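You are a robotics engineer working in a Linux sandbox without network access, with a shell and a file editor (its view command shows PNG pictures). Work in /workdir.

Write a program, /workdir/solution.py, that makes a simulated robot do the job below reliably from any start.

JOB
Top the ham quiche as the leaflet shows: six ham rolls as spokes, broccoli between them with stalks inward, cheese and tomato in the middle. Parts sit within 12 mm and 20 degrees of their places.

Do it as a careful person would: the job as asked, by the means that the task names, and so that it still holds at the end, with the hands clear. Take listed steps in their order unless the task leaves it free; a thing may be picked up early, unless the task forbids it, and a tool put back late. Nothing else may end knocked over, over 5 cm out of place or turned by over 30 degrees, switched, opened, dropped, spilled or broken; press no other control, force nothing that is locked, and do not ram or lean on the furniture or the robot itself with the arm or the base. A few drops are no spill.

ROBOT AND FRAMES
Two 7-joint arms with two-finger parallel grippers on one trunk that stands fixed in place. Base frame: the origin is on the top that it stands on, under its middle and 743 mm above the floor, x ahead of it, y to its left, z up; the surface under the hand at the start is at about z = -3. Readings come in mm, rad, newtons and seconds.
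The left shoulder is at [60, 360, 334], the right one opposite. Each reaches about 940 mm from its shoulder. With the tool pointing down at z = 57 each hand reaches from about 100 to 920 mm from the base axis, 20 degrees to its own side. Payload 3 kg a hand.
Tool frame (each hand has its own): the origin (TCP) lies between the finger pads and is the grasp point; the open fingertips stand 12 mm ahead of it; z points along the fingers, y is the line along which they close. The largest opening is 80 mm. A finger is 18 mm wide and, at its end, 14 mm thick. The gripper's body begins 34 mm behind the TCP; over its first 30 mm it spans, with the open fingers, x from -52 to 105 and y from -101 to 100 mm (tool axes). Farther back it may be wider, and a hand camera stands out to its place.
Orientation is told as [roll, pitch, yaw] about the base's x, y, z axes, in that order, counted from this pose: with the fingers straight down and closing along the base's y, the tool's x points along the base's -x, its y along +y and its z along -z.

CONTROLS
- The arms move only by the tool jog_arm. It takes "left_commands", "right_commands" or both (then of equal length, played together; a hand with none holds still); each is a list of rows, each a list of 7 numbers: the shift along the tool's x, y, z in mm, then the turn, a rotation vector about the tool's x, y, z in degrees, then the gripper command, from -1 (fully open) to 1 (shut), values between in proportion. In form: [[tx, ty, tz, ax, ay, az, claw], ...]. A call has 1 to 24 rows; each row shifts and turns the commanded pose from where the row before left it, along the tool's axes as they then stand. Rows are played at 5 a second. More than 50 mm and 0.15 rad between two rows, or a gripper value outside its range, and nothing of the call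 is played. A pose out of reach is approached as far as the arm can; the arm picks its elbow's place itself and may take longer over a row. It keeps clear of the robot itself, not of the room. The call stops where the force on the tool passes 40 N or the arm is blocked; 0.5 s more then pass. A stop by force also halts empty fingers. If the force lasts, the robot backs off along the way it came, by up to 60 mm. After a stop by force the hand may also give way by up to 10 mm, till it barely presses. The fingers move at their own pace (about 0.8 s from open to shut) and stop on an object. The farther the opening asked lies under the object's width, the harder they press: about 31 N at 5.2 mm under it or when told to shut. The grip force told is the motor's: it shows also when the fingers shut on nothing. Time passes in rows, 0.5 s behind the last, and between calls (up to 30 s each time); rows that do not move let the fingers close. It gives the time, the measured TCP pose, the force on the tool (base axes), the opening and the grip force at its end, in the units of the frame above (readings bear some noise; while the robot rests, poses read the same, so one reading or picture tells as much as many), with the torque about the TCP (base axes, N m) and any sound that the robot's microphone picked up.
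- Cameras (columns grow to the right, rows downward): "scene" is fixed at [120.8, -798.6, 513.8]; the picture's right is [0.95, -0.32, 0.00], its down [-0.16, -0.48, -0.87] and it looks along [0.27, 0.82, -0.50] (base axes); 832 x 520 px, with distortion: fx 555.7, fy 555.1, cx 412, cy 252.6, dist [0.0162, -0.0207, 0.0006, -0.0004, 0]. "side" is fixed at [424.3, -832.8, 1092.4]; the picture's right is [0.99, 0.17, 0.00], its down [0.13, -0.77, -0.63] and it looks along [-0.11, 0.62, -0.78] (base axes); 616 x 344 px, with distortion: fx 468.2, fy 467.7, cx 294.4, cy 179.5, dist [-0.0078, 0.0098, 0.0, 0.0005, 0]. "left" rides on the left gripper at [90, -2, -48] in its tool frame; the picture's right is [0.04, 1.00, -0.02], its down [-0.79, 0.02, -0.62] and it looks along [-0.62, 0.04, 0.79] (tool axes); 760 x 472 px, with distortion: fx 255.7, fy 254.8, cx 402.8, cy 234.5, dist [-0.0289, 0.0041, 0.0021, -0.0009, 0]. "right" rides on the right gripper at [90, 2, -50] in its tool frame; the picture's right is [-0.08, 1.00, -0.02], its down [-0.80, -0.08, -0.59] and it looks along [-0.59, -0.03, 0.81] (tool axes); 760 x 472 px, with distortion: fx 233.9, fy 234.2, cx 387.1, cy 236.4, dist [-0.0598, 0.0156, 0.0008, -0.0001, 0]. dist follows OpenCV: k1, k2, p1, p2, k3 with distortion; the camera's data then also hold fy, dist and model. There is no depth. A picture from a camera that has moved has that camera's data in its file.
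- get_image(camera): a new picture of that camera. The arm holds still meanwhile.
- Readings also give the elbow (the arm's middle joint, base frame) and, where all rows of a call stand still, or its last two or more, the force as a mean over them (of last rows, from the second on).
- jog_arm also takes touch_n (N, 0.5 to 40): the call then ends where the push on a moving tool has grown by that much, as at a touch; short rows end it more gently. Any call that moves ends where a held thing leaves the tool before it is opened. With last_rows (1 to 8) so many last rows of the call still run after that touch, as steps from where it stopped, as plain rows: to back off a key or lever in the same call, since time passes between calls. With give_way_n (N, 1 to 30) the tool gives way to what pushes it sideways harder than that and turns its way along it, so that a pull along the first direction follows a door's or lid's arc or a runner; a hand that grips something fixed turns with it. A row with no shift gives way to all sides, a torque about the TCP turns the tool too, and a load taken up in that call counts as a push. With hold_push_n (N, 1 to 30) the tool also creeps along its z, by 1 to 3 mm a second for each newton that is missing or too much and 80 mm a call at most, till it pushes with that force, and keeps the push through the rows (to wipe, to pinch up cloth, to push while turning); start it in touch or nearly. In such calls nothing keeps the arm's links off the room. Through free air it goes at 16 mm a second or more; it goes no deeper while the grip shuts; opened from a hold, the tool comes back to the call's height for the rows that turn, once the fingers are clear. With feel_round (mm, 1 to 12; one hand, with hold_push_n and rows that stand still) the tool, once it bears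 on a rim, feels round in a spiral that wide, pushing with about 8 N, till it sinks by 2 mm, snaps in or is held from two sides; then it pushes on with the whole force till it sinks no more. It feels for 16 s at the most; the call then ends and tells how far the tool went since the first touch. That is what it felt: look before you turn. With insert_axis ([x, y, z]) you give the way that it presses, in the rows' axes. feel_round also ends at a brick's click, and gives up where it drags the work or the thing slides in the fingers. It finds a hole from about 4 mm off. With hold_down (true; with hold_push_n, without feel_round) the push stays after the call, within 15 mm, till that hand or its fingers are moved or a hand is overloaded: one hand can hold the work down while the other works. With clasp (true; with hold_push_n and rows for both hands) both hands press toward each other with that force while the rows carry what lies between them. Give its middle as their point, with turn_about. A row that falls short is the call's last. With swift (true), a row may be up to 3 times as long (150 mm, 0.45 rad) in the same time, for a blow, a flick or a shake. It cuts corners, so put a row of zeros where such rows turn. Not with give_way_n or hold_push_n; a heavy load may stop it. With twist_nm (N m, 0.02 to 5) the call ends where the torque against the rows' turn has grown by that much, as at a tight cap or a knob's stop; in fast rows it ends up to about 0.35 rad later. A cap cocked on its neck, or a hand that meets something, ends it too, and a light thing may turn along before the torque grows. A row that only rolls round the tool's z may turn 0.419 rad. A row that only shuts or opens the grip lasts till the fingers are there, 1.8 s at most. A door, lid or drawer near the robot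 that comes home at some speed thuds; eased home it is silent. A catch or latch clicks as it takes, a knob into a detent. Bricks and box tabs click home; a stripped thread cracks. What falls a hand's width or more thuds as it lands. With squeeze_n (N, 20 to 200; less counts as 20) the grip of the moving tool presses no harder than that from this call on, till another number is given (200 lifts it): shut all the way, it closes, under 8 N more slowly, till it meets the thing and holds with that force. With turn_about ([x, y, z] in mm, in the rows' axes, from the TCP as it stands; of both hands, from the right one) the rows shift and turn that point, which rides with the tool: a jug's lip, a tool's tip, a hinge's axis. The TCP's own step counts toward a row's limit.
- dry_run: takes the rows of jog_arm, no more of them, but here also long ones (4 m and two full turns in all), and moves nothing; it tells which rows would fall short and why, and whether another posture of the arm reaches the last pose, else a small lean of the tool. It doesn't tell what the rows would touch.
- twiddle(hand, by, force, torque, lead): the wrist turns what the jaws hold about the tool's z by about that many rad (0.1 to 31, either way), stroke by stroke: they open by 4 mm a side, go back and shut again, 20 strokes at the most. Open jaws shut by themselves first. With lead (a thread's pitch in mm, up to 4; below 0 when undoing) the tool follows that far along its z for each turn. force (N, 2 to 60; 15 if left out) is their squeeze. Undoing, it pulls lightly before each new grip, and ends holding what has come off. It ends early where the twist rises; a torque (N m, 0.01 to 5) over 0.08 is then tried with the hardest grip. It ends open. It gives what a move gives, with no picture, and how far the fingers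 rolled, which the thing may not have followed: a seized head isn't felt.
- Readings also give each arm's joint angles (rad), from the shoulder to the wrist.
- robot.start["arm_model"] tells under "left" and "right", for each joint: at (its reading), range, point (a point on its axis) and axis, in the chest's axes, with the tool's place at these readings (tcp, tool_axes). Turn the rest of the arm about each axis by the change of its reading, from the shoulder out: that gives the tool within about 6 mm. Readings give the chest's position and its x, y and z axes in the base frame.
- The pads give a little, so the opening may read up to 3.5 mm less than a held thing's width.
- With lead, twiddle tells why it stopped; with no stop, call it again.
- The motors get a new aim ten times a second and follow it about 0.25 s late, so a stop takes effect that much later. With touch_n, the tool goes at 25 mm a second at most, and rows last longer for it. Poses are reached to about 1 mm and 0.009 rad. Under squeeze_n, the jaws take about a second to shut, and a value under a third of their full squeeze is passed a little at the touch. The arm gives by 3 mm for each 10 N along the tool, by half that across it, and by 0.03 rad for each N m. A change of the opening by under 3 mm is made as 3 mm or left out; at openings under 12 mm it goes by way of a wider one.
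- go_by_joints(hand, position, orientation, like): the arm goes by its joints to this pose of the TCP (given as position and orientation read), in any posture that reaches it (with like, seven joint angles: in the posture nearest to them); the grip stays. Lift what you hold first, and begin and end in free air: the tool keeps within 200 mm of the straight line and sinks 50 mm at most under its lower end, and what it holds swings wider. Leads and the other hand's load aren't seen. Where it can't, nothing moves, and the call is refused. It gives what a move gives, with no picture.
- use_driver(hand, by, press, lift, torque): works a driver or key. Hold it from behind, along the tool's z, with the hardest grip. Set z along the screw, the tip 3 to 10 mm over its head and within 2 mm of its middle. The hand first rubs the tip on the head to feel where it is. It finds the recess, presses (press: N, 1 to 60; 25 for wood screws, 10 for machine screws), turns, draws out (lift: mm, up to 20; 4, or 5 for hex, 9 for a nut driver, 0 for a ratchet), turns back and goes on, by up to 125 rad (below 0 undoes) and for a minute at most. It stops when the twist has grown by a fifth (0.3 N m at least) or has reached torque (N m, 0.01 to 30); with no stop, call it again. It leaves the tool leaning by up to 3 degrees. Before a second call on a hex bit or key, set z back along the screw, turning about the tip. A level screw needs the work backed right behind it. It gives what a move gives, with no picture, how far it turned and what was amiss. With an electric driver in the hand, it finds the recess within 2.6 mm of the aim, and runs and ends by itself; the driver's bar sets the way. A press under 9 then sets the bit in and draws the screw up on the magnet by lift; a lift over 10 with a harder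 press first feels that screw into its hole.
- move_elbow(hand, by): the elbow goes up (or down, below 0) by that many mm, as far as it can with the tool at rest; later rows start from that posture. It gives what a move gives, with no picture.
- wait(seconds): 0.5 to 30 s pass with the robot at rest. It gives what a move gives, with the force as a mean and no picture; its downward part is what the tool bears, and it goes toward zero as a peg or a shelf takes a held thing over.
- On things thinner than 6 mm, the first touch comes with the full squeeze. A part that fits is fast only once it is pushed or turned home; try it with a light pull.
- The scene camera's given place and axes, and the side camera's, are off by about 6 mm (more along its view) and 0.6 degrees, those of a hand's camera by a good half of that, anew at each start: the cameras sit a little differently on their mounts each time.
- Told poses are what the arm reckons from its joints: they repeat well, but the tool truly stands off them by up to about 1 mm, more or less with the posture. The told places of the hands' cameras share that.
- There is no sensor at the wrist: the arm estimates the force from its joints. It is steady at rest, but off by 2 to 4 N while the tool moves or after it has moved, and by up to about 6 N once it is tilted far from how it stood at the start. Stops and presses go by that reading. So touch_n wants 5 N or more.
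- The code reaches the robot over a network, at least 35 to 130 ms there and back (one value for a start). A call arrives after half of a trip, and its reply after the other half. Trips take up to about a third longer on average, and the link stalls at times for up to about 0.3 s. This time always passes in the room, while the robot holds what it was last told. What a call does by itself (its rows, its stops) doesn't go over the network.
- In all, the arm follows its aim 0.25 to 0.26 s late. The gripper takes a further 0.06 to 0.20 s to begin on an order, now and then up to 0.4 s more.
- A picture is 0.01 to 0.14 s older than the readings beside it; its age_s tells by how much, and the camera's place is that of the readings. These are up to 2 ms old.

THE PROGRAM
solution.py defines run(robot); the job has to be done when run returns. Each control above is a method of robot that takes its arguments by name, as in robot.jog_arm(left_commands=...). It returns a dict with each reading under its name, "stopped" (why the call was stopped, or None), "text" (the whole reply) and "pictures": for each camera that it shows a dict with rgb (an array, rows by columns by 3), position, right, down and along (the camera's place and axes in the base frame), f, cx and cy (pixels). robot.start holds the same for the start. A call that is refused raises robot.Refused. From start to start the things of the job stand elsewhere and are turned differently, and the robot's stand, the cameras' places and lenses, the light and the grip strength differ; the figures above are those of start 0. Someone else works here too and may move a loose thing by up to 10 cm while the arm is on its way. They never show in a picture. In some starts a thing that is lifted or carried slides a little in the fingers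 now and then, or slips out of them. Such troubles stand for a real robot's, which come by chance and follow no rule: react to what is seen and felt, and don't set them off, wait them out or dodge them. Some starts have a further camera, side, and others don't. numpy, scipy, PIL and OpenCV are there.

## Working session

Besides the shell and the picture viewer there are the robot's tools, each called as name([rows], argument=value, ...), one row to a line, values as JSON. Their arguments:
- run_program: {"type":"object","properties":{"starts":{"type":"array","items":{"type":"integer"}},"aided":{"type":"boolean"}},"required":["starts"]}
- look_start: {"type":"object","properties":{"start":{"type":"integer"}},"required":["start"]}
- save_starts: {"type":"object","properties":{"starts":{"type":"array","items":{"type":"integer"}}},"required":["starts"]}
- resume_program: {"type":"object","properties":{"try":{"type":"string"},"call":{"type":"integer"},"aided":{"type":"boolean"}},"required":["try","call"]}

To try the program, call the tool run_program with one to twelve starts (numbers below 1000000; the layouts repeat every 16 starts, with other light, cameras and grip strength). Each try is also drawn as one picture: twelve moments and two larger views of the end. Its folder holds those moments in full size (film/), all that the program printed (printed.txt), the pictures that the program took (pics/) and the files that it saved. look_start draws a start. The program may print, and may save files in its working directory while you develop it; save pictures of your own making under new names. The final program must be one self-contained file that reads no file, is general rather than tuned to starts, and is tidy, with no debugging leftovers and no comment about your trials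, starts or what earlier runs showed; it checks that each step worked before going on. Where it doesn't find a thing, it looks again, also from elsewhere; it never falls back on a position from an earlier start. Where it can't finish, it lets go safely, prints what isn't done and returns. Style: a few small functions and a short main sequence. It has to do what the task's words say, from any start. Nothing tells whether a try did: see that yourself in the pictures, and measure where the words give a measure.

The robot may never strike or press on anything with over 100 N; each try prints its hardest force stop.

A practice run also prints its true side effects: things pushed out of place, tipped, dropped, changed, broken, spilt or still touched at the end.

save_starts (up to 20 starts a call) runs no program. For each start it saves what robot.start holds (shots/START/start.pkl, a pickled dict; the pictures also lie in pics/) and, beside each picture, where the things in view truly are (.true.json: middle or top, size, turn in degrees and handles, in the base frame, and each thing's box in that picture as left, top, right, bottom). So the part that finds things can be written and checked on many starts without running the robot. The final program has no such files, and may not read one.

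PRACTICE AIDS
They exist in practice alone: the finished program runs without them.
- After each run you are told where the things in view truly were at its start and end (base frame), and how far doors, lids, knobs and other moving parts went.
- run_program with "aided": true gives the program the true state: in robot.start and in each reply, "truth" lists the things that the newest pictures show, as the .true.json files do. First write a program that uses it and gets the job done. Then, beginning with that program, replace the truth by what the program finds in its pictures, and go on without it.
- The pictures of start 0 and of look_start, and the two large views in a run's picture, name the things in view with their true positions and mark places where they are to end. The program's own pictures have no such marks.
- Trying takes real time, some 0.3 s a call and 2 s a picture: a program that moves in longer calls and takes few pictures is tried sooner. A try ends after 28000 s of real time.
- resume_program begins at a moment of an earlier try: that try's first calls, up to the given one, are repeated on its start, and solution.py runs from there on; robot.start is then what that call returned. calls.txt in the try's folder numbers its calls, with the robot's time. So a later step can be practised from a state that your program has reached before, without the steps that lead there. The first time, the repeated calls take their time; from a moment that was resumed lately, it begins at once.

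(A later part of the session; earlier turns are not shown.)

```bash
cd /workdir && sed -n 1,420p core.py
```

```text
"""Tops the ham quiche in the leaflet's order: cheese, florets, ham rolls, tomato.

Lengths are mm and angles degrees, in the base frame. A hand's pose is
[x, y, z, yaw, pitch], where pitch leans the hand about its closing line.
"""
from collections import namedtuple
from contextlib import suppress
from dataclasses import dataclass, replace
from itertools import combinations, product

import cv2
import numpy as np
from numpy.linalg import norm
from scipy import ndimage
from scipy.linalg import circulant
from scipy.optimize import least_squares
from scipy.spatial import cKDTree
from scipy.spatial.transform import Rotation


class Trouble(Exception):
    """A step did not go as planned."""


class OutOfReach(Trouble):
    """An arm fell short of a pose."""


# ---------------------------------------------------------------- geometry

def wrap(angle, period=360):
    return (angle + period / 2) % period - period / 2


def turned(points, yaw):
    cos, sin = np.cos(np.radians(yaw)), np.sin(np.radians(yaw))
    return np.asarray(points, float) @ [[cos, sin, 0], [-sin, cos, 0], [0, 0, 1]]


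def apart(a, b):
    """Distance as seen from above."""
    return norm(np.asarray(a)[..., :2] - np.asarray(b)[..., :2], axis=-1)


def capped(vector, length):
    return vector / max(norm(vector) / length, 1)


def bearing(start, goal):
    return np.degrees(np.arctan2(goal[1] - start[1], goal[0] - start[0]))


def grid(middle, count, step):
    """A level square of points, count steps to each side of middle."""
    x, y = np.mgrid[-count:count + 1, -count:count + 1] * step
    return np.dstack([x, y, 0 * x]) + np.asarray(middle, float)


def axes(pose):
    return Rotation.from_euler("yz", [pose[4], pose[3]], degrees=True).as_matrix() * [-1, 1, -1]


def standing(*rings):
    """A body round the z axis, from (radius, z)."""
    a = np.linspace(0, 2 * np.pi, 64, endpoint=False)
    return np.array([np.c_[r * np.cos(a), r * np.sin(a), z + 0 * a] for r, z in rings])


def lying(*rings):
    """A body round the x axis, from (x, half width, half height)."""
    a = np.linspace(0, 2 * np.pi, 24, endpoint=False)
    return np.array([np.c_[x + 0 * a, w * np.cos(a), h * np.sin(a)] for x, w, h in rings])


# ---------------------------------------------------------------- the things

# A pinch `along` the part's axis from its middle, with the hand turned from that axis.
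Grip = namedtuple("Grip", "along turn width risk")


@dataclass(eq=False, repr=False)
class Kind:
    name: str
    shape: np.ndarray       # rings of points round its middle
    level: float            # height of its middle over what it lies on
    hue: tuple = (-200, 200)
    saturation: tuple = (-1, 2)
    brightness: tuple = (-1, 2)
    speckle: float = 9      # the most that its surface shows
    grain: float = 0        # how much edges that cross its length count against a match
    least: float = .53      # the score that a match needs
    period: int = 1         # the turn after which it looks the same
    grips: list = ()
    squeeze: float = 0      # the jaws are asked to close this far under its width
    count: int = 1
    radius: float = 0       # of its places on the quiche
    azimuth: float = 0      # of the first of them


@dataclass(eq=False)
class Thing:
    kind: Kind
    at: np.ndarray
    yaw: float = 0
    score: float = 0

    def spot(self, along):
        return self.at + turned([along, 0, 0], self.yaw)

    def surface(self):
        rings = self.kind.shape
        return self.at + turned(np.linspace(rings[:-1], rings[1:], 30 // len(rings)), self.yaw).reshape(-1, 3)

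    def near(self, other, distance, angle):
        return apart(self.at, other.at) < distance and abs(wrap(self.yaw - other.yaw, self.kind.period)) < angle


def of(kind, things):
    return [thing for thing in things if thing.kind is kind]


def round_grips(width):
    return [Grip(0, turn, width, 0) for turn in range(0, 180, 15)]


STALK = Grip(-12, 0, 9.2, 50)
CHEESE = Kind("cheese round", standing((21, -5.5), (21, 5.5)), 6.5,
              saturation=(-1, .3), brightness=(.35, 2), least=.57, grips=round_grips(42.2), squeeze=3.2)
TOMATO = Kind("tomato half", standing((15, -8.5), (14.5, -3), (11, 3.5), (4, 8.5)), 8.5,
              hue=(-11, 21), saturation=(.62, 2), grips=round_grips(29), squeeze=5)
FLORET = Kind("broccoli floret", lying((-19.5, 4.5, 4.5), (-7, 4.5, 4.5), (0, 8, 6), (4, 12.5, 8), (9, 13.7, 8.5),
                                       (15, 11, 7), (19.5, 4, 3)) - [0, 0, 1.5], 8.5,
              hue=(48, 126), saturation=(.3, 2), brightness=(-1, .97), period=360, count=6, radius=59.5, squeeze=5,
              grips=[Grip(5.5, 0, 26.7, 0), Grip(5.5, 10, 26.7, 2), Grip(5.5, -10, 26.7, 2), Grip(0, 90, 38.5, 3),
                     Grip(8, 30, 25.5, 10), Grip(8, -30, 25.5, 10), STALK])
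UPENDED = replace(FLORET, shape=FLORET.shape @ Rotation.from_euler("y", -52, degrees=True).as_matrix(), level=18)
HAM = Kind("ham roll", lying((-26, 8.7, 8), (26, 8.7, 8)), 8,
           hue=(-50, 24), saturation=(.03, .65), speckle=.075, grain=.7, least=.58,
           period=180, count=6, radius=54, azimuth=30,
           grips=[Grip(0, 0, 18.5, 0), Grip(10, 0, 18.5, 2), Grip(-10, 0, 18.5, 2), Grip(0, 90, 51, 14)], squeeze=3.2)
QUICHE = Kind("quiche", standing((84.5, 0), (84.5, 0)), 22.5, hue=(-55, 15), saturation=(.15, 2))
TIN_RIM = Kind("rim of the tin", standing((116, 0), (116, 0)), 41.5, least=.5)
PLATE = Kind("plate", standing((135.5, 0), (135.5, 0)), 24, hue=(162, 212), saturation=(.35, 2), least=.38)
BOARD = Kind("board", np.array([[(130, 95, z), (-130, 95, z), (-130, -95, z), (130, -95, z)] for z in (-5, 5)]), 5,
             hue=(93, 177), saturation=(.1, 2), least=.42, period=180)
ORDER = CHEESE, FLORET, HAM, TOMATO

# Light and dark every 2 degrees round a circle on the diced filling, from the top in the leaflet's view from above.
DICE = [1 if bit == "1" else -1 for bit in f"{0xc7063f8d71e0f1f8671e1de3f8e3e733f3c66738e3839:0180b}"]
DICE_RADIUS = 42
FILLING = 26.5                                                      # its height over the table
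PROFILES = {QUICHE: ([86, 88, 95, 98, 118], [FILLING, 28.5, 43.5, 47, 47]),  # radii, heights
            PLATE: ([95, 101, 112, 136], [4, 10, 25, 25])}
OUTSET = {FLORET: 3.5, HAM: 2}  # they go this much farther out, to leave room for the fingers and the cheese
LEEWAY = 43                     # a dish may be left this far from where it stood
DISH = {CHEESE: BOARD, FLORET: PLATE, HAM: BOARD, TOMATO: BOARD}


# ---------------------------------------------------------------- seeing

CLEAR_ROWS = 300    # the fingers show in the rows below


def slopes(image):
    return cv2.Sobel(image, cv2.CV_32F, 1, 0, scale=1 / 8) + 1j * cv2.Sobel(image, cv2.CV_32F, 0, 1, scale=1 / 8)


def features(rgb, kind):
    """For each pixel its edge (direction as a doubled angle, and strength) and how well its colour suits kind."""
    rgb = cv2.GaussianBlur(rgb.astype(np.float32), (0, 0), .8)
    slope = slopes(np.log(rgb + 15))
    edge, strength = (slope ** 2).sum(2), (abs(slope) ** 2).sum(2)
    speckle = np.sqrt(abs(ndimage.gaussian_filter(strength, 1.2) - abs(ndimage.gaussian_filter(edge, 1.2))))
    edge /= strength + .004
    hue, saturation, brightness = cv2.split(cv2.cvtColor(rgb / 255, cv2.COLOR_RGB2HSV))
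    margins = [(np.ptp(kind.hue) / 2 - abs(wrap(hue - np.mean(kind.hue)))) / 100, kind.speckle - speckle,
               saturation - kind.saturation[0], kind.saturation[1] - saturation,
               brightness - kind.brightness[0], kind.brightness[1] - brightness]
    colour = np.clip(.5 + 10 * np.min(margins, 0), 0, 1)
    return np.dstack([edge.real, edge.imag, abs(edge), colour]).astype(np.float32)


def template(kind, yaw, slant, count, step):
    """Weights for features() that score 1 on a perfect outline of kind, seen at a slant."""
    rings = turned(kind.shape, yaw)
    rings = (rings[..., :2] - rings[..., 2:] * slant)[..., ::-1] / step + count
    rings = np.int32(np.round((3 * rings + 1) * 16))
    inside = np.zeros((6 * count + 3,) * 2, np.float32)
    for pair in zip(rings, rings[1:]):
        cv2.fillConvexPoly(inside, cv2.convexHull(np.vstack(pair)), 1, shift=4)
    inside = cv2.resize(inside, (2 * count + 1,) * 2, interpolation=cv2.INTER_AREA)
    outside = cv2.dilate(inside, np.ones((7, 7))) - inside
    edge = slopes(cv2.GaussianBlur(inside, (0, 0), .6)) ** 2
    core = cv2.erode(inside, np.ones((3, 3)))
    grain = kind.grain * core / core.sum()
    edge = edge / abs(edge).sum() + grain * np.exp(-2j * np.radians(yaw))
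    colour = inside / inside.sum() - .6 * outside / outside.sum()
    return np.dstack([edge.real, edge.imag, -grain, colour]).astype(np.float32) / 2


class View:
    """A picture of a hand camera, whose told place and axes are put right by `mount`."""

    def __init__(self, picture, mount):
        self.rgb, self.dist = picture["rgb"], np.array(picture["dist"], float)
        self.lens = np.array([[picture["f"], 0, picture["cx"]], [0, picture["fy"], picture["cy"]], [0, 0, 1]])
        told = np.array([picture["right"], picture["down"], picture["along"]]).T
        self.eye = picture["position"] + told @ mount[:3]
        self.axes = told @ Rotation.from_rotvec(mount[3:], degrees=True).as_matrix()

    def pixels(self, points):
        ray = (points - self.eye) @ self.axes
        flat = ray[..., :2] / np.maximum(ray[..., 2:], 1)
        r2 = np.minimum((flat ** 2).sum(-1, keepdims=True), 5)
        (k1, k2), skew = self.dist[:2], self.dist[[3, 2]]
        flat = flat * (1 + k1 * r2 + k2 * r2 ** 2 + 2 * flat @ skew[:, None]) + r2 * skew
        return np.float32(flat * self.lens.diagonal()[:2] + self.lens[:2, 2])

    def slant(self, point):
        return (self.eye - point)[:2] / (self.eye - point)[2]

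    def sees(self, point):
        column, row = self.pixels(point)
        return 25 < column < self.rgb.shape[1] - 25 and 15 < row < CLEAR_ROWS and norm(self.slant(point)) < 1.2

    def colours(self, points):
        return cv2.remap(self.rgb, self.pixels(points), None, cv2.INTER_LINEAR)

    def matches(self, kind, middle, reach, step, least=-1):
        """What looks like kind within reach of middle and level with it, the best first."""
        size = int((norm(kind.shape, axis=2).max() + 6) / step) + 4
        points = grid(middle, reach // step + size, step)
        seen, points = features(self.colours(points), kind), points[size:-size, size:-size]
        yaws = np.arange(0, kind.period, 4 if kind is BOARD else 6 * step)
        scores = np.array([cv2.matchTemplate(seen, template(kind, yaw, self.slant(middle), size, step), cv2.TM_CCORR)
                           for yaw in yaws])
        best, found = scores.max(0), []
        for i, j in np.argwhere((best == ndimage.maximum_filter(best, 30 // step)) & (best > least)):
            rows, columns = slice(max(i - 3, 0), i + 4), slice(max(j - 3, 0), j + 4)
            yaw = yaws[scores[:, i, j].argmax()]
            turns = wrap(yaws - yaw, kind.period)
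            weights = np.exp((scores[:, rows, columns] - best[i, j]) / .03) * (abs(turns) < 20)[:, None, None]
            weights = weights / weights.sum(dtype=float)
            found.append(Thing(kind, np.tensordot(weights.sum(0), points[rows, columns]),
                               yaw + weights.sum((1, 2)) @ turns, best[i, j]))
        return sorted(found, key=lambda thing: -thing.score)

    def refit(self, thing):
        return self.matches(thing.kind, thing.at, 18, 1)[0]


def distinct(things):
    """Of things that share a spot, the best."""
    kept = []
    for thing in sorted(things, key=lambda thing: -thing.score):
        if all(apart(thing.at, other.at) > 16 for other in kept):
            kept.append(thing)
    return kept


def triangulate(views, guess, least):
    """The guess, fitted in the views most nearly above it. It scores 0 unless two of them agree."""
    views = sorted((view for view in views if view.sees(guess.at)), key=lambda view: norm(view.slant(guess.at)))
    fits = sorted(((view, view.refit(guess)) for view in views[:4]), key=lambda pair: -pair[1].score)
    fits = [(view, fit) for view, fit in fits[:3] if fit.score > least]
    if len(fits) < 2:
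        return replace(guess, score=0)
    lines = np.vstack([np.c_[np.eye(2), -view.slant(fit.at)] for view, fit in fits] + [[0, 0, .05]])
    shifts = np.concatenate([(fit.at - guess.at)[:2] for _, fit in fits] + [[0]])
    shift = np.linalg.lstsq(lines, shifts, rcond=None)[0]
    agreed = abs(lines @ shift - shifts).max() < 4 and -15 < shift[2] < 25
    best, second = fits[0][1], fits[1][1]
    return replace(best, at=guess.at + shift, score=agreed * (best.score + second.score) / 2)


def shared_spots(pictures):
    """Rows of: the numbers of two pictures and, in each camera's axes, the ray to a spot that both show."""
    sift, found, rows = cv2.SIFT_create(2000, contrastThreshold=.015), [], []
    for view in (View(picture, np.zeros(6)) for picture in pictures):
        spots, looks = sift.detectAndCompute(view.rgb[:CLEAR_ROWS], None)
        flat = cv2.undistortPoints(cv2.KeyPoint_convert(spots) - .25, view.lens, view.dist)[:, 0]
        found.append((np.c_[flat, np.ones(len(flat))], looks))
    for (i, (rays_i, looks_i)), (j, (rays_j, looks_j)) in combinations(enumerate(found), 2):
        rows += [(i, j, *rays_i[a.queryIdx], *rays_j[a.trainIdx])
                 for a, b in cv2.BFMatcher().knnMatch(looks_i, looks_j, k=2) if a.distance < .7 * b.distance]
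    return np.array(rows)


def calibrate(pictures):
    """The camera mount that makes the rays to shared spots meet, and the points where they do."""
    def meet(mount):
        views = [View(picture, mount) for picture in pictures]
        eyes, turns = np.array([view.eye for view in views]), np.array([view.axes for view in views])
        i, j = spots[:, :2].astype(int).T
        a, b = np.einsum("nij,nj->ni", turns[i], spots[:, 2:5]), np.einsum("nij,nj->ni", turns[j], spots[:, 5:])
        across, way = np.cross(a, b), eyes[j] - eyes[i]
        points = eyes[i] + a * ((np.cross(way, b) * across).sum(1) / (across ** 2).sum(1))[:, None]
        depth = norm(points - eyes[i], axis=1) + norm(points - eyes[j], axis=1)
        return (way * across).sum(1) / norm(across, axis=1) * 500 / depth, points

    spots = shared_spots(pictures)
    miss, points = meet(np.zeros(6))
    spots = spots[(abs(miss) < 15) & (points[:, 2] > -60) & (points[:, 2] < 280)]
    mount = least_squares(lambda mount: np.r_[meet(mount)[0], mount / [3, 3, 3, .3, .3, .3]],
                          np.zeros(6), loss="soft_l1", f_scale=.3).x
    miss, points = meet(mount)
    return mount, points[abs(miss) < 1]


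# ---------------------------------------------------------------- the arms

FEET = {"left": (60, 360), "right": (60, -360)}
MOST_ROWS = 24
# The hand as boxes in tool axes, each reaching back from its z.
FINGER = (9.5, 14.5, 12.5), (11, 21, -8), (11, 28, -17)                # half width, thickness, z
BODY = ((-17, 17, 101, -34), (-33, 33, 104, -50), (-52, 0, 18, -45),   # x from, x to, half of y, z
        (0, 108, 22, -34), (-60, 60, 60, -110))


def room(pose, opening, points):
    """How far the nearest of the points is from the hand."""
    x, y, z = ((points - pose[:3]) @ axes(pose)).T
    out = abs(y) - opening / 2
    boxes = [(abs(x) - half, -out, out - thick, z - end) for half, thick, end in FINGER]
    boxes += [(low - x, x - high, abs(y) - half, z - end) for low, high, half, end in BODY]
    return np.max(boxes, axis=1).min(initial=30)


class Arm:
    def __init__(self, robot, name):
        self.robot, self.name, self.reply = robot, name, robot.start
        self.foot, self.side = FEET[name], np.sign(FEET[name][1])
        self.ready = np.array([350, 330 * self.side, 390, 0, 5.])
        self.parked = np.array([230, 650 * self.side, 400, 60 * self.side, 0.])
        self.home = np.array([330, -10 * self.side, 175, 0, 0.])    # here the upper arm stands upright
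        self.opening, self.mount = 80, np.zeros(6)
        self.tried = []     # the holds tried since one last worked
        self.adopt_reading()

    def read(self, what):
        return np.array(self.reply[f"{self.name}_{what}"])

    def adopt_reading(self):
        roll, pitch, yaw = self.read("orientation")
        self.pose = self.unwound([*self.read("position"), np.degrees(yaw), np.degrees(pitch)])
        self.axes = Rotation.from_euler("xyz", [roll, pitch, yaw]).as_matrix() * [-1, 1, -1]

    def twist(self, pose):
        """How far the wrist is turned from the middle of its range."""
        return wrap(pose[3] - bearing(self.foot, pose) + 45 * self.side)

    def unwound(self, pose):
        return np.array([*pose[:3], bearing(self.foot, pose) - 45 * self.side + self.twist(pose), pose[4]])

    def may_reach(self, pose):
        x, y, z = (pose[:3] - [*self.foot, 334]) @ axes(pose)
        shoulder_to_wrist = np.hypot(np.hypot(x, y) - 88, z - 207)
        return 214 < shoulder_to_wrist < 712 and abs(self.twist(pose)) + abs(pose[4]) < 150

    def rows(self, poses, most_shift=np.inf, most_turn=np.inf):
        """The rows through the poses, and the tool's axes after them. What a row may not do is left to the next."""
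        rows, place, frame = [], self.pose[:3], self.axes
        for pose in poses:
            shift = capped((pose[:3] - place) @ frame, most_shift)
            turn = capped(Rotation.from_matrix(frame.T @ axes(pose)).as_rotvec(degrees=True), most_turn)
            rows.append(np.r_[shift, turn, 1 - self.opening / 40].tolist())
            place, frame = place + frame @ shift, frame @ Rotation.from_rotvec(turn, degrees=True).as_matrix()
        return {f"{self.name}_commands": rows}, frame

    def steps(self, way, step=45):
        """The way in poses a row apart, with two more at its end for the arm to settle."""
        poses = [self.pose]
        for goal in map(self.unwound, way):
            change = goal - poses[-1]
            count = int(np.ceil(max(norm(change[:3]) / step, norm(change[3:]) / 7.5)))
            poses += list(np.linspace(poses[-1], goal, count + 1)[1:])
        return poses[1:] + poses[-1:] * 2

    def reaches(self, way):
        rows, _ = self.rows([stretch[-1] for stretch in np.array_split(way, min(len(way), MOST_ROWS))])
        return "every row is in reach" in self.robot.dry_run(**rows)["text"]

    def jog(self, poses, **options):
        rows, frame = self.rows(poses, 49, 8.4)
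        self.reply = self.robot.jog_arm(**rows, **options)
        self.adopt_reading()
        if self.reply["stopped"]:
            raise Trouble(self.reply["stopped"].split(";")[0])
        if norm((self.pose - poses[-1])[:3]) > 12 or Rotation.from_matrix(self.axes.T @ frame).magnitude() > .1:
            raise OutOfReach(f"the {self.name} arm fell short")
        if "out of reach" not in self.reply["text"]:
            self.pose, self.axes = poses[-1], frame     # the next rows start from here, though the arm may lag

    def move(self, *way, step=45, **options):
        poses = self.steps(way, step)
        for first in range(0, len(poses), MOST_ROWS):
            self.jog(poses[first:first + MOST_ROWS], **options)

    def straighten(self, pose):
        """Goes to pose by the joints, into the posture that has the elbow on top."""
        heading = np.radians(bearing(self.foot, pose)) * self.side
        self.reply = self.robot.go_by_joints(hand=self.name, position=pose[:3].tolist(),
                                             orientation=np.radians([0, pose[4], pose[3]]).tolist(),
                                             like=[-heading, 0, 0, 2.5, 0, 1, -heading])
        self.adopt_reading()

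    def lower(self, pose, slack):
        """Goes down to pose, or to a light touch at most slack above it."""
        back = self.pose[:3] - pose[:3]
        self.move(pose + np.r_[28 * back / norm(back), 0, 0])
        lag = np.r_[self.pose[:3] - self.read("position"), 0, 0]
        try:
            self.move(pose + lag, step=2, touch_n=7)
        except Trouble:
            if self.pose[2] > pose[2] + slack:
                raise

    def set_jaws(self, opening, **options):
        self.opening = float(np.clip(opening, 0, 80))
        self.jog([self.pose], **options)
```

```bash
cd /workdir && sed -n 420,800p core.py
```

```text
        self.jog([self.pose], **options)

    def holds(self):
        return self.read("grip_width") > 3 and self.read("grip_force") > 1.5

    def pinch(self, width, squeeze):
        """The opening sets the force: soft food does not bear even the lowest squeeze_n, which only slows the jaws."""
        for opening in width - squeeze - np.array([0, 3.2, 6.4]):
            self.set_jaws(opening, squeeze_n=20)
            if self.read("grip_force") > 3:
                return

    def picture(self):
        return self.robot.get_image(camera=self.name)["pictures"][self.name]

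    def look(self):
        return View(self.picture(), self.mount)

    def views(self, pictures):
        return [View(picture, self.mount) for picture in pictures]

    def tour(self, poses):
        """Pictures from those of the poses that are in reach."""
        pictures = []
        for pose in map(self.unwound, poses):
            if self.reaches(np.linspace(self.pose, pose, 8)):
                self.move(pose)
                pictures.append(self.picture())
        return pictures


# ---------------------------------------------------------------- what lies where

class Scene:
    def __init__(self):
        self.table = 0.
        self.dishes = {}                # the quiche, the plate and the board
        self.laid = []                  # parts on the quiche
        self.sighted = []               # what looks like a part elsewhere
        self.glimpsed = []              # what may be a floret half under the plate
        self.tall = np.zeros((0, 3))    # points on the leaflet and other tall things
        self.phase = 0.                 # how the pattern is turned
        self.missed = None              # the kind for which weaker matches count, as no better one is at hand
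        self.green = FLORET.hue         # narrowed once some florets are found, to tell them from the table

    @property
    def middle(self):
        return self.dishes[QUICHE].at

    @property
    def loose(self):
        """The likeliest of the sighted parts, as many as the quiche lacks."""
        sighted = sorted(self.sighted, key=lambda part: (self.may_be_print(part), -part.score))
        return [part for kind in ORDER for part in of(kind, sighted)[:kind.count - len(of(kind, self.laid))]]

    def ground(self, points, dishes=None):
        """Height of the table, the dishes and the robot's feet at these points."""
        heights = [140. * (apart(points, foot) < 72) for foot in FEET.values()]
        for dish in dishes or self.dishes.values():
            if dish.kind is BOARD:
                heights.append(10. * (abs(turned(points - dish.at, -dish.yaw))[..., :2] < [130, 95]).all(-1))
            else:
                heights.append(np.interp(apart(points, dish.at), *PROFILES[dish.kind], right=0))
        return self.table + np.max(heights, 0)

    def obstacles(self, middle, part=None):
        """Points of everything round middle but the part."""
        points = np.vstack([grid(middle, 25, 2).reshape(-1, 3), grid(middle, 25, 8).reshape(-1, 3)])
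        points[:, 2] = self.ground(points)
        walls = [points - [0, 0, depth] for depth in (0, 10, 20, 35, 60, 90, 120)]
        parts = [other.surface() + [0, 0, 2.5] for other in self.loose + self.laid if other is not part]
        points = np.vstack(walls + parts)
        return points[points[:, 2] > self.table]

    def sites(self, targets, part):
        """Each of the part's targets with the obstacles round it."""
        return [(target, self.obstacles(target.at, part)) for target in targets]

    def covered(self, part):
        """Whether it lies under the rim of a dish."""
        return self.ground(part.surface()).max() > part.at[2] + 14

    def take_heights(self, clouds):
        """Finds the table's height and the tall things from the points that each camera saw."""
        self.table = np.mean([np.median(cloud[apart(cloud, self.middle) < 70, 2]) for cloud in clouds]) + 1 - FILLING
        points = np.vstack(clouds)
        tall = points[(points[:, 2] > 60) & (points[:, 0] > 150) & (self.ground(points) == self.table)]
        self.tall = tall[cKDTree(tall).query_ball_point(tall, 30, return_length=True) > 10]

    def take_stock(self, views, side):
        self.find_dishes(views, side)
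        self.find_loose(views, side)

    def find_dishes(self, views, side):
        for kind in QUICHE, PLATE, BOARD:
            found = [(dish, view) for view in views
                     for dish in view.matches(kind, [300, view.eye[1], self.table + kind.level], 240, 4, kind.least)
                     if view.sees(dish.at)]
            if found:
                dish, view = max(found, key=lambda pair: pair[0].score - .2 * norm(pair[1].slant(pair[0].at)))
                dish, known = view.matches(kind, dish.at, 12, 2)[0], self.dishes.get(kind)
                if not known or dish.score > known.score - (.15 if dish.at[1] * side > 0 else -.15):
                    self.dishes[kind] = dish

    def find_loose(self, views, side):
        """Finds the parts that lie on one side of the table."""
        found = []
        for kind in ORDER:
            least = kind.least * (.85 if kind is self.missed else 1)
            looks = replace(kind, hue=self.green) if kind is FLORET else kind
            guesses = distinct(guess for view in views
                               for guess in view.matches(looks, [*view.eye[:2], self.table + 13], 300, 2, .4)
                               if apart(guess.at, self.middle) > 105 and guess.at[1] * side > -30)
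            fits = [replace(triangulate(views, guess, .85 * least), kind=kind) for guess in guesses[:kind.count + 10]]
            found += [part for part in fits if part.score > least and (apart(self.tall, part.at) > 40).all()]
            if kind is FLORET:
                self.glimpsed = guesses + [guess for guess in self.glimpsed if guess.at[1] * side < 0]
        for part in found:
            part.at[2] = self.footing(part) + part.kind.level
        self.sighted = distinct(found + [part for part in self.sighted if part.at[1] * side < 0])

    def take_green(self, views):
        crowns = [view.colours(grid(part.spot(8), 5, 1))
                  for part in of(FLORET, self.loose)[:4] for view in views if view.sees(part.at)]
        if crowns:
            self.green = np.median(cv2.cvtColor(np.float32(np.vstack(crowns)), cv2.COLOR_RGB2HSV)[..., 0]) + [-32, 27]

    def footing(self, part):
        """The height of what the part lies on: another part, or the ground nearest to where it seems to be."""
        floor, under, seen = self.ground(part.surface()), self.ground(part.at), part.at[2] - part.kind.level
        if seen > floor.max() + 10:
            return seen - 3
        return np.clip(seen, under if seen > under - 5 else floor.min(), floor.max())

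    def may_be_print(self, part):
        """The plate's printed fruit can pass for anything but a floret."""
        return part.kind is not FLORET and PLATE in self.dishes and apart(part.at, self.dishes[PLATE].at) < 135

    def find_outline(self, view, outline, reach):
        return view.matches(outline, [*self.middle[:2], self.table + outline.level], reach, 2)[0]

    def check_quiche(self, view):
        if all(apart(self.find_outline(view, outline, 60).at, self.middle) > 10 for outline in (TIN_RIM, QUICHE)):
            raise Trouble("the quiche is not where it was")

    def follow_quiche(self, view):
        """The tin's rim places the quiche more surely than a survey, which gets its say only if the rim is lost."""
        quiche, rim = self.dishes[QUICHE], self.find_outline(view, TIN_RIM, 110)
        moved, quiche.score = apart(rim.at, quiche.at) > 10, 0
        if rim.score > TIN_RIM.least or not moved:
            quiche.at[:2], quiche.score = rim.at[:2], 1
        if moved:
            raise Trouble("the quiche is not where it was")

    def find_laid(self, view):
        self.follow_quiche(view)
        self.laid = []
        for kind in ORDER:
            guesses = view.matches(kind, [*self.middle[:2], self.places(kind)[0].at[2]], 128, 1, .3)
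            fits = [view.refit(guess) for guess in guesses if apart(guess.at, self.middle) < 126]
            on_filling = .33 if kind is HAM else .45    # ham has the filling's colour
            self.laid += distinct(part for part in fits if part.score > kind.least
                                  or (part.score > on_filling and apart(part.at, self.middle) < 78))[:kind.count]
        if any(part.kind.radius for part in self.laid):
            self.follow_turn()
        else:
            self.find_turn(view)

    def upended(self, view):
        """The laid florets that seem to stand on their crowns."""
        return [fit for part in of(FLORET, self.laid)
                if (fit := view.refit(Thing(UPENDED, part.at + [0, 0, UPENDED.level - FLORET.level]))).score
                > part.score + .04]

    def find_turn(self, view):
        """Turns the pattern so that it lies on the filling as it does in the leaflet."""
        yaws, across = range(0, 360, 2), np.outer(DICE_RADIUS + np.arange(-1.5, 2), [1, 0, 0])
        circle = np.array([turned(across, yaw) for yaw in yaws]) + [*self.middle[:2], self.table + FILLING]
        light = np.log(view.colours(circle).mean((1, 2)) + 15)
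        fits = np.sign(light - ndimage.uniform_filter(light, 9, mode="wrap")) @ circulant(DICE) / len(DICE)
        if fits.max() > .36:
            self.phase = wrap(yaws[fits.argmax()], 60)

    def follow_turn(self):
        """Turns the pattern along if the laid parts show that the quiche was turned."""
        turns = [wrap(bearing(self.middle, part.at) - part.kind.azimuth - self.phase, 60)
                 for part in self.laid if part.kind.radius]
        common = np.exp(6j * np.radians(turns)).sum()
        if abs(common) > max(1.8, .7 * len(turns)) and abs(np.angle(common, deg=True)) > 6 * 6:
            self.phase += np.angle(common, deg=True) / 6

    def places(self, kind, farther=0):
        height = self.table + FILLING + kind.level + (2 * CHEESE.level if kind is TOMATO else 0)
        yaws = self.phase + kind.azimuth + 60 * np.arange(kind.count)
        return [Thing(kind, turned([kind.radius + farther, 0, 0], yaw) + [*self.middle[:2], height], yaw)
                for yaw in yaws]

    def sits(self, part, place):
        """Until the ham comes there is room to correct a part, so the limits are tighter."""
        limits = (11, 18) if of(HAM, self.laid) else (8.5 if part.kind.radius else 5.5, 11)
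        return part.kind is place.kind and part.near(place, *limits) and part.at[2] < place.at[2] + 8

    def open_places(self, kind):
        """Where parts of kind are still to be put. A place that a raised part hides may be filled, so it waits."""
        aims = [aim for aim, place in zip(self.places(kind, OUTSET.get(kind, 0)), self.places(kind))
                if not any(self.sits(part, place) for part in self.laid)]
        return [aim for aim in aims
                if not any(apart(part.at, aim.at) < 35 and part.at[2] > aim.at[2] + 4 for part in self.laid)] or aims

    def astray(self):
        return [part for part in self.laid if not any(self.sits(part, place) for place in self.places(part.kind))]

    def take_levels(self, views):
        """A part that went astray may lie on the crust or on another part, or only seem to be on the quiche."""
        for part in self.astray():
            lowest = self.table + FILLING + part.kind.level
            guess = replace(part, at=part.at + (lowest + 10 - part.at[2]) * np.r_[views[0].slant(part.at), 1])
            fit = triangulate(views, guess, .35)
            if fit.score and abs(fit.at[2] - part.at[2]) > 7:
                part.at = np.r_[fit.at[:2], max(fit.at[2] - 2, lowest)]
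            elif not fit.score and apart(part.at, self.middle) > 90:
                self.laid.remove(part)

    def spare(self, kind):
        """The parts of kind that lie badly on the quiche, or else those off it, the hardest to reach first."""
        return (of(kind, self.astray())
                or sorted(of(kind, self.loose), key=lambda part: apart(part.at, list(FEET.values())).min()))

    def resting_spots(self, part):
        """Free, flat spots for the part on its dish."""
        others, spots = [other.at for other in self.loose if other is not part], []
        for dish in of(DISH[part.kind], self.dishes.values()):
            for point in grid(dish.at, 3, 30).reshape(-1, 3):
                floor = self.ground(grid(point, 1, 28))
                if floor.min() == floor.max() > self.table and all(apart(point, at) > 50 for at in others):
                    at = np.array([*point[:2], floor.max() + part.kind.level])
                    spots += [Thing(part.kind, at, yaw) for yaw in range(0, part.kind.period, 30)]
        return [spot for spot in spots if not spot.near(part, 40, 45)]

    def wanted_near(self, dish, kind, stand):
        """Spots beside the dish, or under the rim as it first stood, where a part of kind lies or may be hidden."""
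        parts = of(kind, self.loose)
        if any(self.table < self.ground(part.at, [dish]) < part.at[2] for part in parts):
            return []   # what lies on the dish comes first
        spots = [part.at for part in parts if apart(part.at, dish.at) < 230]
        if kind is FLORET and len(parts + of(kind, self.laid)) < kind.count:
            spots += [guess.at for guess in self.glimpsed if 112 < apart(guess.at, dish.at) < 175][:2]
            spots += [stand + turned([125, 0, 0], yaw) for yaw in range(0, 360, 45)]
        return spots

    def slide_goals(self, dish, kind, stands):
        """Where the dish may go to leave such spots barer than so far (or, at a loss, than now), the best first."""
        others = [other for other in self.dishes.values() if other is not dish]
        beside = [part.surface() for part in self.loose if DISH[part.kind] is not dish.kind]
        in_the_way = np.vstack([self.tall, *beside])
        spots, found = self.wanted_near(dish, kind, stands[0]), []
        tried = stands[-1:] if kind is self.missed else stands
        distances, turn = ((LEEWAY, 60, 70, 80), 10) if dish.kind is PLATE else ((LEEWAY,), 90)
        for distance, yaw in product(distances, range(0, 360, turn)):
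            goal = stands[0] + turned([distance, 0, 0], dish.yaw + yaw)
            gains = [max(apart(spot, goal) - apart(spot, tried).max(), 0) for spot in spots]
            if (max(gains, default=0) > 10 and np.sum(apart(in_the_way, goal) < 165) < 3
                    and self.ground(replace(dish, at=goal).surface(), others).max() == self.table):
                found.append((distance, -sum(gains) - apart(goal, self.middle) / 10, goal))
        return [goal for *_, goal in sorted(found, key=lambda entry: entry[:2])]

    def above(self, pose):
        """The pose at carrying height: straight up or, where the arms' feet leave no room, back along the fingers."""
        up = -axes(pose)[:, 2] if pose[0] < FEET["left"][0] else np.array([0, 0, 1])
        return pose + np.r_[up / up[2] * max(self.table + 90 - pose[2], 0), 0, 0]

    def route(self, arm, start, goal):
        """A way to above goal: the hand turns upright in a lane between the robot and the leaflet."""
        start, goal = arm.unwound(self.above(start)), arm.unwound(self.above(goal))
        lane = np.linspace(start, goal, 6) * [1, 1, 1, 1, 0]
        round_foot = arm.foot[0] + np.sqrt(np.maximum(305 ** 2 - (lane[:, 1] - arm.foot[1]) ** 2, 0))
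        lane[:, 0] = np.maximum(round_foot, np.clip(self.middle[0], 275, 350))
        return [start, *lane, goal]

    def approach(self, arm, start, goal):
        """The route, and on down to goal."""
        *way, above = self.route(arm, start, goal)
        return [*way, *np.linspace(above, arm.unwound(goal), 5)]

    def allows(self, arm, pose):
        """Whether the pose may be in reach and keeps off the leaflet and what stands behind it."""
        wrist = pose[:3] - 300 * axes(pose)[:, 2]
        return (arm.may_reach(pose) and arm.may_reach(self.above(pose))
                and wrist[0] < max(self.middle[0] + 200, pose[0] + 1)
                and room(pose, 80, self.tall[apart(self.tall, pose) < 300]) > 15)


# ---------------------------------------------------------------- choosing a hold

Hold = namedtuple("Hold", "grip flip pitch lift ahead")     # the fingertips' lift, and their shift across the pinch
Move = namedtuple("Move", "part hold pick_room place place_room")
PITCHES = 0, 10, 20, -15, 30, 40, 48, 50, 53, 55, 57


def hand_pose(hold, part):
    """Where the hand is when it has this hold on the part."""
    yaw, lean = part.yaw + hold.grip.turn + hold.flip, np.radians(hold.pitch)
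    fingertips, knuckle = 12.6 * np.cos(lean) + 9 * abs(np.sin(lean)), 52 * np.sin(lean) - 45 * np.cos(lean)
    height = max(fingertips + hold.lift, knuckle + .5) - part.kind.level
    return np.array([*(part.spot(hold.grip.along) + turned([hold.ahead, 0, height], yaw)), yaw, hold.pitch])


def bite(hold, part):
    """How far inside the edge of the pads the pinched spot lies."""
    pose = hand_pose(hold, part)
    x, _, z = (part.spot(hold.grip.along) - pose[:3]) @ axes(pose)
    return min(9 - abs(x), 12.5 - z)


def room_for(hold, part, obstacles):
    tips = part.at[2] - part.kind.level + hold.lift
    return room(hand_pose(hold, part), hold.grip.width, obstacles[obstacles[:, 2] > tips - 1])


def holds(scene, arm, part, most_risk):
    """The holds for which there is room, each with that room, the least risky first."""
    obstacles, found = scene.obstacles(part.at, part), []
    overhang = part.at[2] - part.kind.level - scene.ground(part.surface()).min()
    lifts = [5] if part.kind is HAM else np.arange(5, 2 - np.clip(overhang, 0, 8), -2.5)
    for hold in map(Hold._make, product(part.kind.grips, (0, 180), PITCHES, lifts, (0, 3, -3, 6, -6))):
        pose, depth = hand_pose(hold, part), bite(hold, part)
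        if depth > 1.3 and scene.allows(arm, pose) and (free := room_for(hold, part, obstacles)) > -2:
            step = np.ptp(scene.ground(pose[:3] + np.outer([-.5, .5], hold.grip.width * axes(pose)[:, 1])))
            repeats = sum(3 * (old.grip == hold.grip) + (old[1:3] == hold[1:3]) for old in arm.tried)
            awkward = abs(hold.pitch) / 15 + abs(hold.ahead) / 8 + abs(arm.twist(pose)) / 200
            tight = 40 / (free + 3) + 20 * (free < 1.5 and part not in scene.laid)
            found.append((hold.grip.risk + awkward + 8 / depth + step / 2 + tight + repeats, hold, free))
    return [(hold, free) for risk, hold, free in sorted(found) if risk < most_risk]


def set_downs(scene, arm, hold, sites):
    """The hand's poses that put the held part on one of the sites, each with its room, the best first.

    Where the fingers do not fit between the neighbours, they stay just above them.
    """
    found = []
    for target, obstacles in sites:
        for turn in range(0, 360, max(target.kind.period, 30)):
            if not scene.allows(arm, hand_pose(hold, replace(target, yaw=target.yaw + turn))):
                continue
            for height in 1, 4, 7, 10, 13, 15:
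                goal = replace(target, at=target.at + [0, 0, height], yaw=target.yaw + turn)
                if (free := room_for(hold, goal, obstacles)) > 3:
                    pose = hand_pose(hold, goal)
                    awkward = (abs(arm.twist(pose)) + 2 * apart(goal.at, scene.middle)) / 100
                    found.append((15 / free + height / 2 + awkward - 5 * target.score, pose, free))
                    break
    return [(pose, free) for _, pose, free in sorted(found, key=lambda entry: entry[0])]


def stopovers(scene, arms, part):
    """The resting spots. The more upright an arm can take the part on from one to an open place, the more it scores."""
    sites, spots = scene.sites(scene.open_places(part.kind), part), scene.resting_spots(part)
    for score, pitch in enumerate((40, 20, 0), 1):
        plain = [Hold(grip, flip, pitch, 5, 0) for grip in part.kind.grips if not grip.risk for flip in (0, 180)]
        onward = [(arm, hold) for arm, hold in product(arms, plain) if set_downs(scene, arm, hold, sites)]
        for spot in spots:
            if any(scene.allows(arm, hand_pose(hold, spot)) for arm, hold in onward):
                spot.score = score
    return spots


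def pushes(scene, arm, dish, goal):
    """The hand's first and last poses that slide a dish to goal: the plate from inside, the board from behind."""
    way = bearing(dish.at, goal)
    out, height = (90, 27) if dish.kind is PLATE else (turned(dish.surface() - dish.at, -way)[:, 0].min() - 11, 17)
    for pitch, flip in product((0, 15, -15, 30), (0, 180)):
        start, end = (np.array([*(at + turned([out - gap, 0, 0], way))[:2], scene.table + height, way + flip, pitch])
                      for at, gap in ((dish.at, 14), (goal, 0)))
        if scene.allows(arm, start) and scene.allows(arm, end) and room(start, 24, scene.obstacles(start[:3])) > 1.5:
            yield start, end


def nudges(scene, arm, part):
    """The hand's first and last poses that draw a hemmed-in floret aside, with the fingers astride its stalk."""
    def crown_room(shift):
```

```bash
cd /workdir && sed -n 800,1123p core.py
```

```text
    def crown_room(shift):
        moved = replace(part, at=part.at + shift)
        return min(room_for(Hold(part.kind.grips[0], 0, 0, 2.5, 0), moved, obstacles), 12)

    obstacles = scene.obstacles(part.at, part)
    astride = [hand_pose(hold, part) for hold, _ in holds(scene, arm, part, np.inf) if hold.grip is STALK]
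    shifts = sorted(turned(np.outer([20, -20, 30, -30, 40, -40], [0, 1, 0]), part.yaw), key=crown_room, reverse=True)
    for shift, start in product(shifts, astride[:8]):
        way = np.linspace(start, start + np.r_[shift, 0, 0], 5)
        if crown_room(shift) > max(crown_room(0), 2) + 4 and all(room(pose, 9, obstacles) > 1 for pose in way):
            yield start, way[-1]


def sweeps(scene, arm, floret):
    """The hand's first and last poses that tip an upended floret over, but pass above one that lies flat."""
    for pitch, flip in product((0, 20), (0, 180)):
        ends = [hand_pose(Hold(Grip(along, 0, 0, 0), flip, pitch, 23, 0), floret) for along in (32, -12)]
        if all(scene.allows(arm, pose) for pose in ends):
            yield ends


# ---------------------------------------------------------------- the job

# x, y toward the arm's own side, pitch
SURVEY = ((340, 280, 8), (340, 480, 8), (230, 560, 28), (260, 450, 30),
          (260, 240, 30), (250, 120, 34), (270, -30, 28), (340, 70, 8))


class Cook:
    def __init__(self, robot):
        self.arms = [Arm(robot, name) for name in FEET]
        self.arm = None     # the one at work; the other is parked
        self.scene = Scene()
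        self.stale = []     # the arms whose sides need a new survey
        self.stands = {}    # where a dish stood before each push
        self.swept = []     # the florets that were taken for upended

    def way_to(self, goal):
        return self.scene.route(self.arm, self.arm.pose, goal)

    def untwist(self):
        """Takes the hand home, or as near as it gets, and puts the elbow on top there."""
        for _ in range(3):
            with suppress(OutOfReach):
                self.arm.move(*self.way_to(self.arm.home))
                break
        self.arm.straighten(self.arm.home + [0, 0, 90, 0, 0])

    def travel(self, goal):
        if not self.arm.reaches(self.arm.steps(self.way_to(goal))):
            self.untwist()
        self.arm.move(*self.way_to(goal))

    def use(self, arm):
        """Has this arm at work, in a good posture, and the other one parked."""
        if self.arm and abs(self.arm.read("joint angles")[2]) > .6:
            self.untwist()
        if self.arm and arm is not self.arm:
            self.travel(self.arm.ready)
            self.arm.move(self.arm.parked)
        if arm and arm is not self.arm:
            arm.straighten(arm.ready)
        self.arm = arm

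    def arm_beside(self, point):
        return min(self.arms, key=lambda arm: apart(point, arm.foot))

    def nearest_arms(self, point):
        return sorted(self.arms, key=lambda arm: apart(point, arm.foot) - 150 * (arm is self.arm))

    def facing_quiche(self, distance, yaw, pitch):
        """The pose in which the hand's camera has the quiche in the clear part of its picture."""
        pose = np.array([*self.scene.middle, yaw, pitch])
        pose[:3] -= axes(pose) @ [90 - .47 * distance, 0, .88 * distance - 49]
        return pose

    def survey_pictures(self):
        """Pictures of this arm's side of the table, from lower down if a part was missed, and of its dishes."""
        arm, scene = self.arm, self.scene
        arm.opening = 80
        pictures = arm.tour([x, y * arm.side, 275 if scene.missed else 320, 0, pitch] for x, y, pitch in SURVEY)
        scene.find_dishes(arm.views(pictures), arm.side)
        dishes = sorted((dish.at for dish in scene.dishes.values() if dish.at[1] * arm.side > 0),
                        key=lambda at: abs(at[1]))
        return pictures + arm.tour([x + 80, y + aside * arm.side, 320, 0, 0]
                                   for x, y, _ in dishes for aside in (-70, 70))

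    def calibrate_camera(self, pictures):
        """Adds pictures of the quiche and of what stands behind it. Returns the points that all of them show."""
        arm = self.arm
        behind = [[330, self.scene.middle[1] + y * arm.side, 330, 0, -25] for y in (-120, -20, 80)]
        about = [self.facing_quiche(distance, -yaw * arm.side, pitch)
                 for distance, yaw, pitch in ((230, -50, 0), (200, 100, 0), (260, 170, 5), (210, 0, 27))]
        arm.mount, points = calibrate(pictures + arm.tour(behind + about))
        return points

    def set_up(self):
        """Calibrates both hands' cameras and finds the table's height, the dishes, the parts and the leaflet."""
        scene, pictures, clouds = self.scene, {}, {}
        for arm in self.arms:
            arm.move([*arm.pose[:2], 400, 0, 0])
        for arm in self.arms:
            arm.move(arm.ready, arm.parked)
        for arm in 2 * self.arms:
            if arm not in clouds:
                self.use(arm)
                pictures[arm] = self.survey_pictures()
                if QUICHE in scene.dishes:
                    clouds[arm] = self.calibrate_camera(pictures[arm])
        if len(clouds) < 2:
            raise Trouble("no quiche in sight")
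        scene.take_heights(list(clouds.values()))
        views = {arm: arm.views(pictures[arm]) for arm in self.arms}
        for arm in 2 * self.arms:
            scene.take_stock(views[arm], arm.side)
            scene.take_green(sum(views.values(), []))

    def survey(self, arm):
        self.use(arm)
        self.travel(arm.ready)
        self.scene.take_stock(arm.views(self.survey_pictures()), arm.side)

    def inspect(self):
        arm, pose = self.arm, self.facing_quiche(210, 0, 27)
        if norm(arm.pose - arm.unwound(pose)) > 5:
            self.travel(pose)
            arm.set_jaws(80)
        view = arm.look()
        self.scene.find_laid(view)
        for floret in self.scene.upended(view):
            if self.tip_over(floret):
                raise Trouble("a floret seemed to stand on its crown")
        if self.scene.astray():
            sides = [self.facing_quiche(230, 0, 20) + [28, y, 0, 0, 0] for y in (-65, 65)]
            self.scene.take_levels([view, *arm.views(arm.tour(sides))])

    def rise(self):
        """Lifts the hand gently; where the robot itself is in the way, slantwise away from it."""
        arm = self.arm
        try:
            arm.move(self.scene.above(arm.pose), step=13)
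        except OutOfReach:
            away = turned([30, 0, 0], bearing(self.arm_beside(arm.pose).foot, arm.pose))
            arm.move(self.scene.above(arm.pose) + np.r_[away, 0, 0], step=13)

    def let_go(self, gap):
        if self.arm.holds():
            self.arm.set_jaws(self.arm.read("grip_width") + 1 + gap)
        self.rise()

    def confirm(self, part):
        """The loose part as it shows from close by."""
        fit = self.arm.look().refit(part)
        if fit.score < .62 * part.score or not fit.near(part, 7, 15 * len(self.arm.tried)):
            raise Trouble(f"the {part.kind.name} is not where it was")
        return replace(fit, at=(fit.at + part.at) / 2)

    def pick(self, move):
        """Takes hold of the part. A second try is less strict, as the part may lie tilted or on its edge."""
        arm, part, width = self.arm, move.part, move.hold.grip.width
        arm.opening = width + np.clip(move.pick_room, 5, 14)
        self.travel(hand_pose(move.hold, part))
        arm.lower(hand_pose(move.hold, part if part in self.scene.laid else self.confirm(part)), slack=2.5)
        arm.pinch(width, part.kind.squeeze)
        if not arm.holds() or abs(arm.read("grip_width") + 2 - width) > (4 if len(arm.tried) == 1 else 12):
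            raise Trouble(f"the fingers got no proper hold of the {part.kind.name}")

    def put(self, move):
        """Carries the held part over and lowers it; if that fails, sets it aside."""
        arm, scene, origin = self.arm, self.scene, self.arm.pose
        try:
            self.rise()
            self.travel(move.place)
            if apart(move.place, scene.middle) < 100:
                scene.check_quiche(arm.look())
            if not arm.holds():
                raise Trouble(f"the {move.part.kind.name} slipped out")
            arm.lower(move.place, slack=9)
        except Trouble:
            if arm.holds():
                self.set_aside(move, origin)
            raise

    def set_aside(self, move, origin):
        """Lowers the held part onto a free spot of its dish, or else to where it came from."""
        arm, scene = self.arm, self.scene
        ends = set_downs(scene, arm, move.hold, scene.sites(stopovers(scene, self.arms, move.part), move.part))
        rest = next((pose for pose, _ in ends[:10] if arm.reaches(scene.approach(arm, arm.pose, pose))), origin)
        self.stale = [self.arm_beside(rest)]
        self.travel(rest)
        arm.lower(rest, slack=30)

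    def plan(self, arm, part, targets, most_risk):
        """A Move of the part to one of the targets that this arm, put to work, can make; or None."""
        scene, out_of_reach = self.scene, set()
        options = holds(scene, arm, part, most_risk)
        sites = scene.sites(targets, part) if options else []
        for hold, pick_room in options:
            pick, posture = hand_pose(hold, part), (hold.grip.turn, hold.flip, hold.pitch, max(hold.ahead, 0))
            if posture not in out_of_reach and (ends := set_downs(scene, arm, hold, sites)[:10]):
                self.use(arm)
                way = scene.approach(arm, arm.pose, pick)
                for place, place_room in ends if arm.reaches(way) else ():
                    if arm.reaches(way + scene.approach(arm, pick, place)):
                        return Move(part, hold, pick_room, place, place_room)
                out_of_reach.add(posture)
        return None

    def find_move(self, kind, most_risk, stopover):
        for part in self.scene.spare(kind):
            targets = stopovers(self.scene, self.arms, part) if stopover else self.scene.open_places(kind)
            for arm in self.nearest_arms(part.at):
                if not self.scene.covered(part) and (move := self.plan(arm, part, targets, most_risk)):
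                    return move
        return None

    def transfer(self, kind, most_risk, stopover=False):
        """Moves a spare part of kind to an open place, or to a stopover on its dish. False if no arm can."""
        if not (move := self.find_move(kind, most_risk, stopover)):
            return False
        self.arm.tried.append(move.hold)
        self.stale = [self.arm_beside(move.part.at)]
        try:
            self.pick(move)
            self.scene.sighted = [part for part in self.scene.sighted if part is not move.part]
            self.put(move)
        finally:
            self.let_go(np.clip(move.place_room, 4, 10))
        self.arm.tried = []
        self.stale = [self.arm_beside(move.place)] if apart(move.place, self.scene.middle) > 100 else []
        return True

    def stroke(self, arm, thing, start, end, opening):
        """Pushes the thing along with the fingertips. False if the arm cannot get there."""
        self.use(arm)
        if not arm.reaches([*self.scene.approach(arm, arm.pose, start), end]):
            return False
        self.stale, arm.opening = [self.arm_beside(thing.at)], opening
        self.travel(start)
        arm.lower(start, slack=1.5)
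        arm.move(end, step=4, touch_n=12)
        arm.move(end + .1 * (start - end))
        return True

    def slide(self, dish, goals):
        """Pushes the dish to the first of the goals that an arm can get it to. False if there is none."""
        return any(self.stroke(arm, dish, *ends, opening=24) for goal, arm in product(goals, self.nearest_arms(dish.at))
                   for ends in pushes(self.scene, arm, dish, goal))

    def nudge(self, kind):
        parts = [part for part in self.scene.spare(kind) if STALK in kind.grips and not self.scene.covered(part)]
        return any(self.stroke(arm, part, *ends, opening=15) for part in parts for arm in self.nearest_arms(part.at)
                   for ends in nudges(self.scene, arm, part))

    def tip_over(self, floret):
        """Sweeps over the floret, unless an earlier sweep has left it as it was."""
        if any(apart(floret.at, old.at) < 4 for old in self.swept):
            return False
        self.swept.append(floret)
        return any(self.stroke(self.arm, floret, *ends, opening=4) for ends in sweeps(self.scene, self.arm, floret))

    def make_way(self, kind):
        """Slides a dish away from a part that it hides or keeps the hand from."""
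        if not (dish := self.scene.dishes.get(DISH[kind])):
            return False
        self.stands.setdefault(dish.kind, []).append(dish.at)
        return self.slide(dish, self.scene.slide_goals(dish, kind, self.stands[dish.kind]))

    def put_back(self, kind, stand):
        """Pushes a dish that was slid far back to where it stood."""
        for _ in range(4):
            dish = self.scene.dishes[kind]
            if apart(dish.at, stand) < LEEWAY + 2:
                return
            self.slide(dish, stand + turned([[0, 0, 0], [25, 0, 0]], bearing(stand, dish.at)))
            self.survey(self.arm_beside(stand))
        raise Trouble(f"the {kind.name} could not be pushed back")

    def step(self, kind):
        """The least risky step toward filling the places of kind. False if none is left to try."""
        return (any(self.transfer(kind, most_risk) for most_risk in (7.5, 10, 14))
                or self.transfer(kind, 14, stopover=True) or self.make_way(kind) or self.nudge(kind)
                or any(self.transfer(kind, *way) for way in product((30, STALK.risk, np.inf), (False, True))))

    def complete(self, kind):
        """Fills the places of kind. After trouble, or with nothing left to try, it looks things over anew."""
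        for _ in range(3 * kind.count + 7):
            try:
                while self.stale:
                    self.survey(self.stale.pop(0))
                self.inspect()
                if not self.scene.open_places(kind):
                    return True
                if self.step(kind):
                    self.scene.missed = None
                elif self.scene.missed is kind:
                    break
                else:
                    self.scene.missed, self.stale = kind, self.nearest_arms(self.arm.foot)
            except (Trouble, self.arm.robot.Refused) as trouble:
                print(f"{kind.name}: {trouble}; looking again")
                self.stale = self.stale or [self.arm_beside(self.scene.middle)]
        return not self.scene.open_places(kind)


def top_quiche(cook):
    try:
        cook.set_up()
        # The second round puts right what was nudged in the first.
        unfinished = next((kind for kind in 2 * ORDER if not cook.complete(kind)), None)
        for kind, stands in cook.stands.items():
            cook.put_back(kind, stands[0])
        if unfinished:
            raise Trouble(f"a {unfinished.name} could not be put in its place, and the later steps were left out")
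    finally:
        cook.use(None)


def run(robot):
    try:
        top_quiche(Cook(robot))
        print("The quiche is topped.")
    except (Trouble, robot.Refused) as trouble:
        print(f"Not done: {trouble}")
```

```bash
cd /workdir && cp core.py solution.py && python3 -m py_compile solution.py && grep -n "open(\|pickle\|print(" solution.py; python3 -m pyflakes solution.py 2>/dev/null | head
```

```text
472:        sighted = sorted(self.sighted, key=lambda part: (self.may_be_print(part), -part.score))
554:    def may_be_print(self, part):
1100:                print(f"{kind.name}: {trouble}; looking again")
1121:        print("The quiche is topped.")
1123:        print(f"Not done: {trouble}")
```

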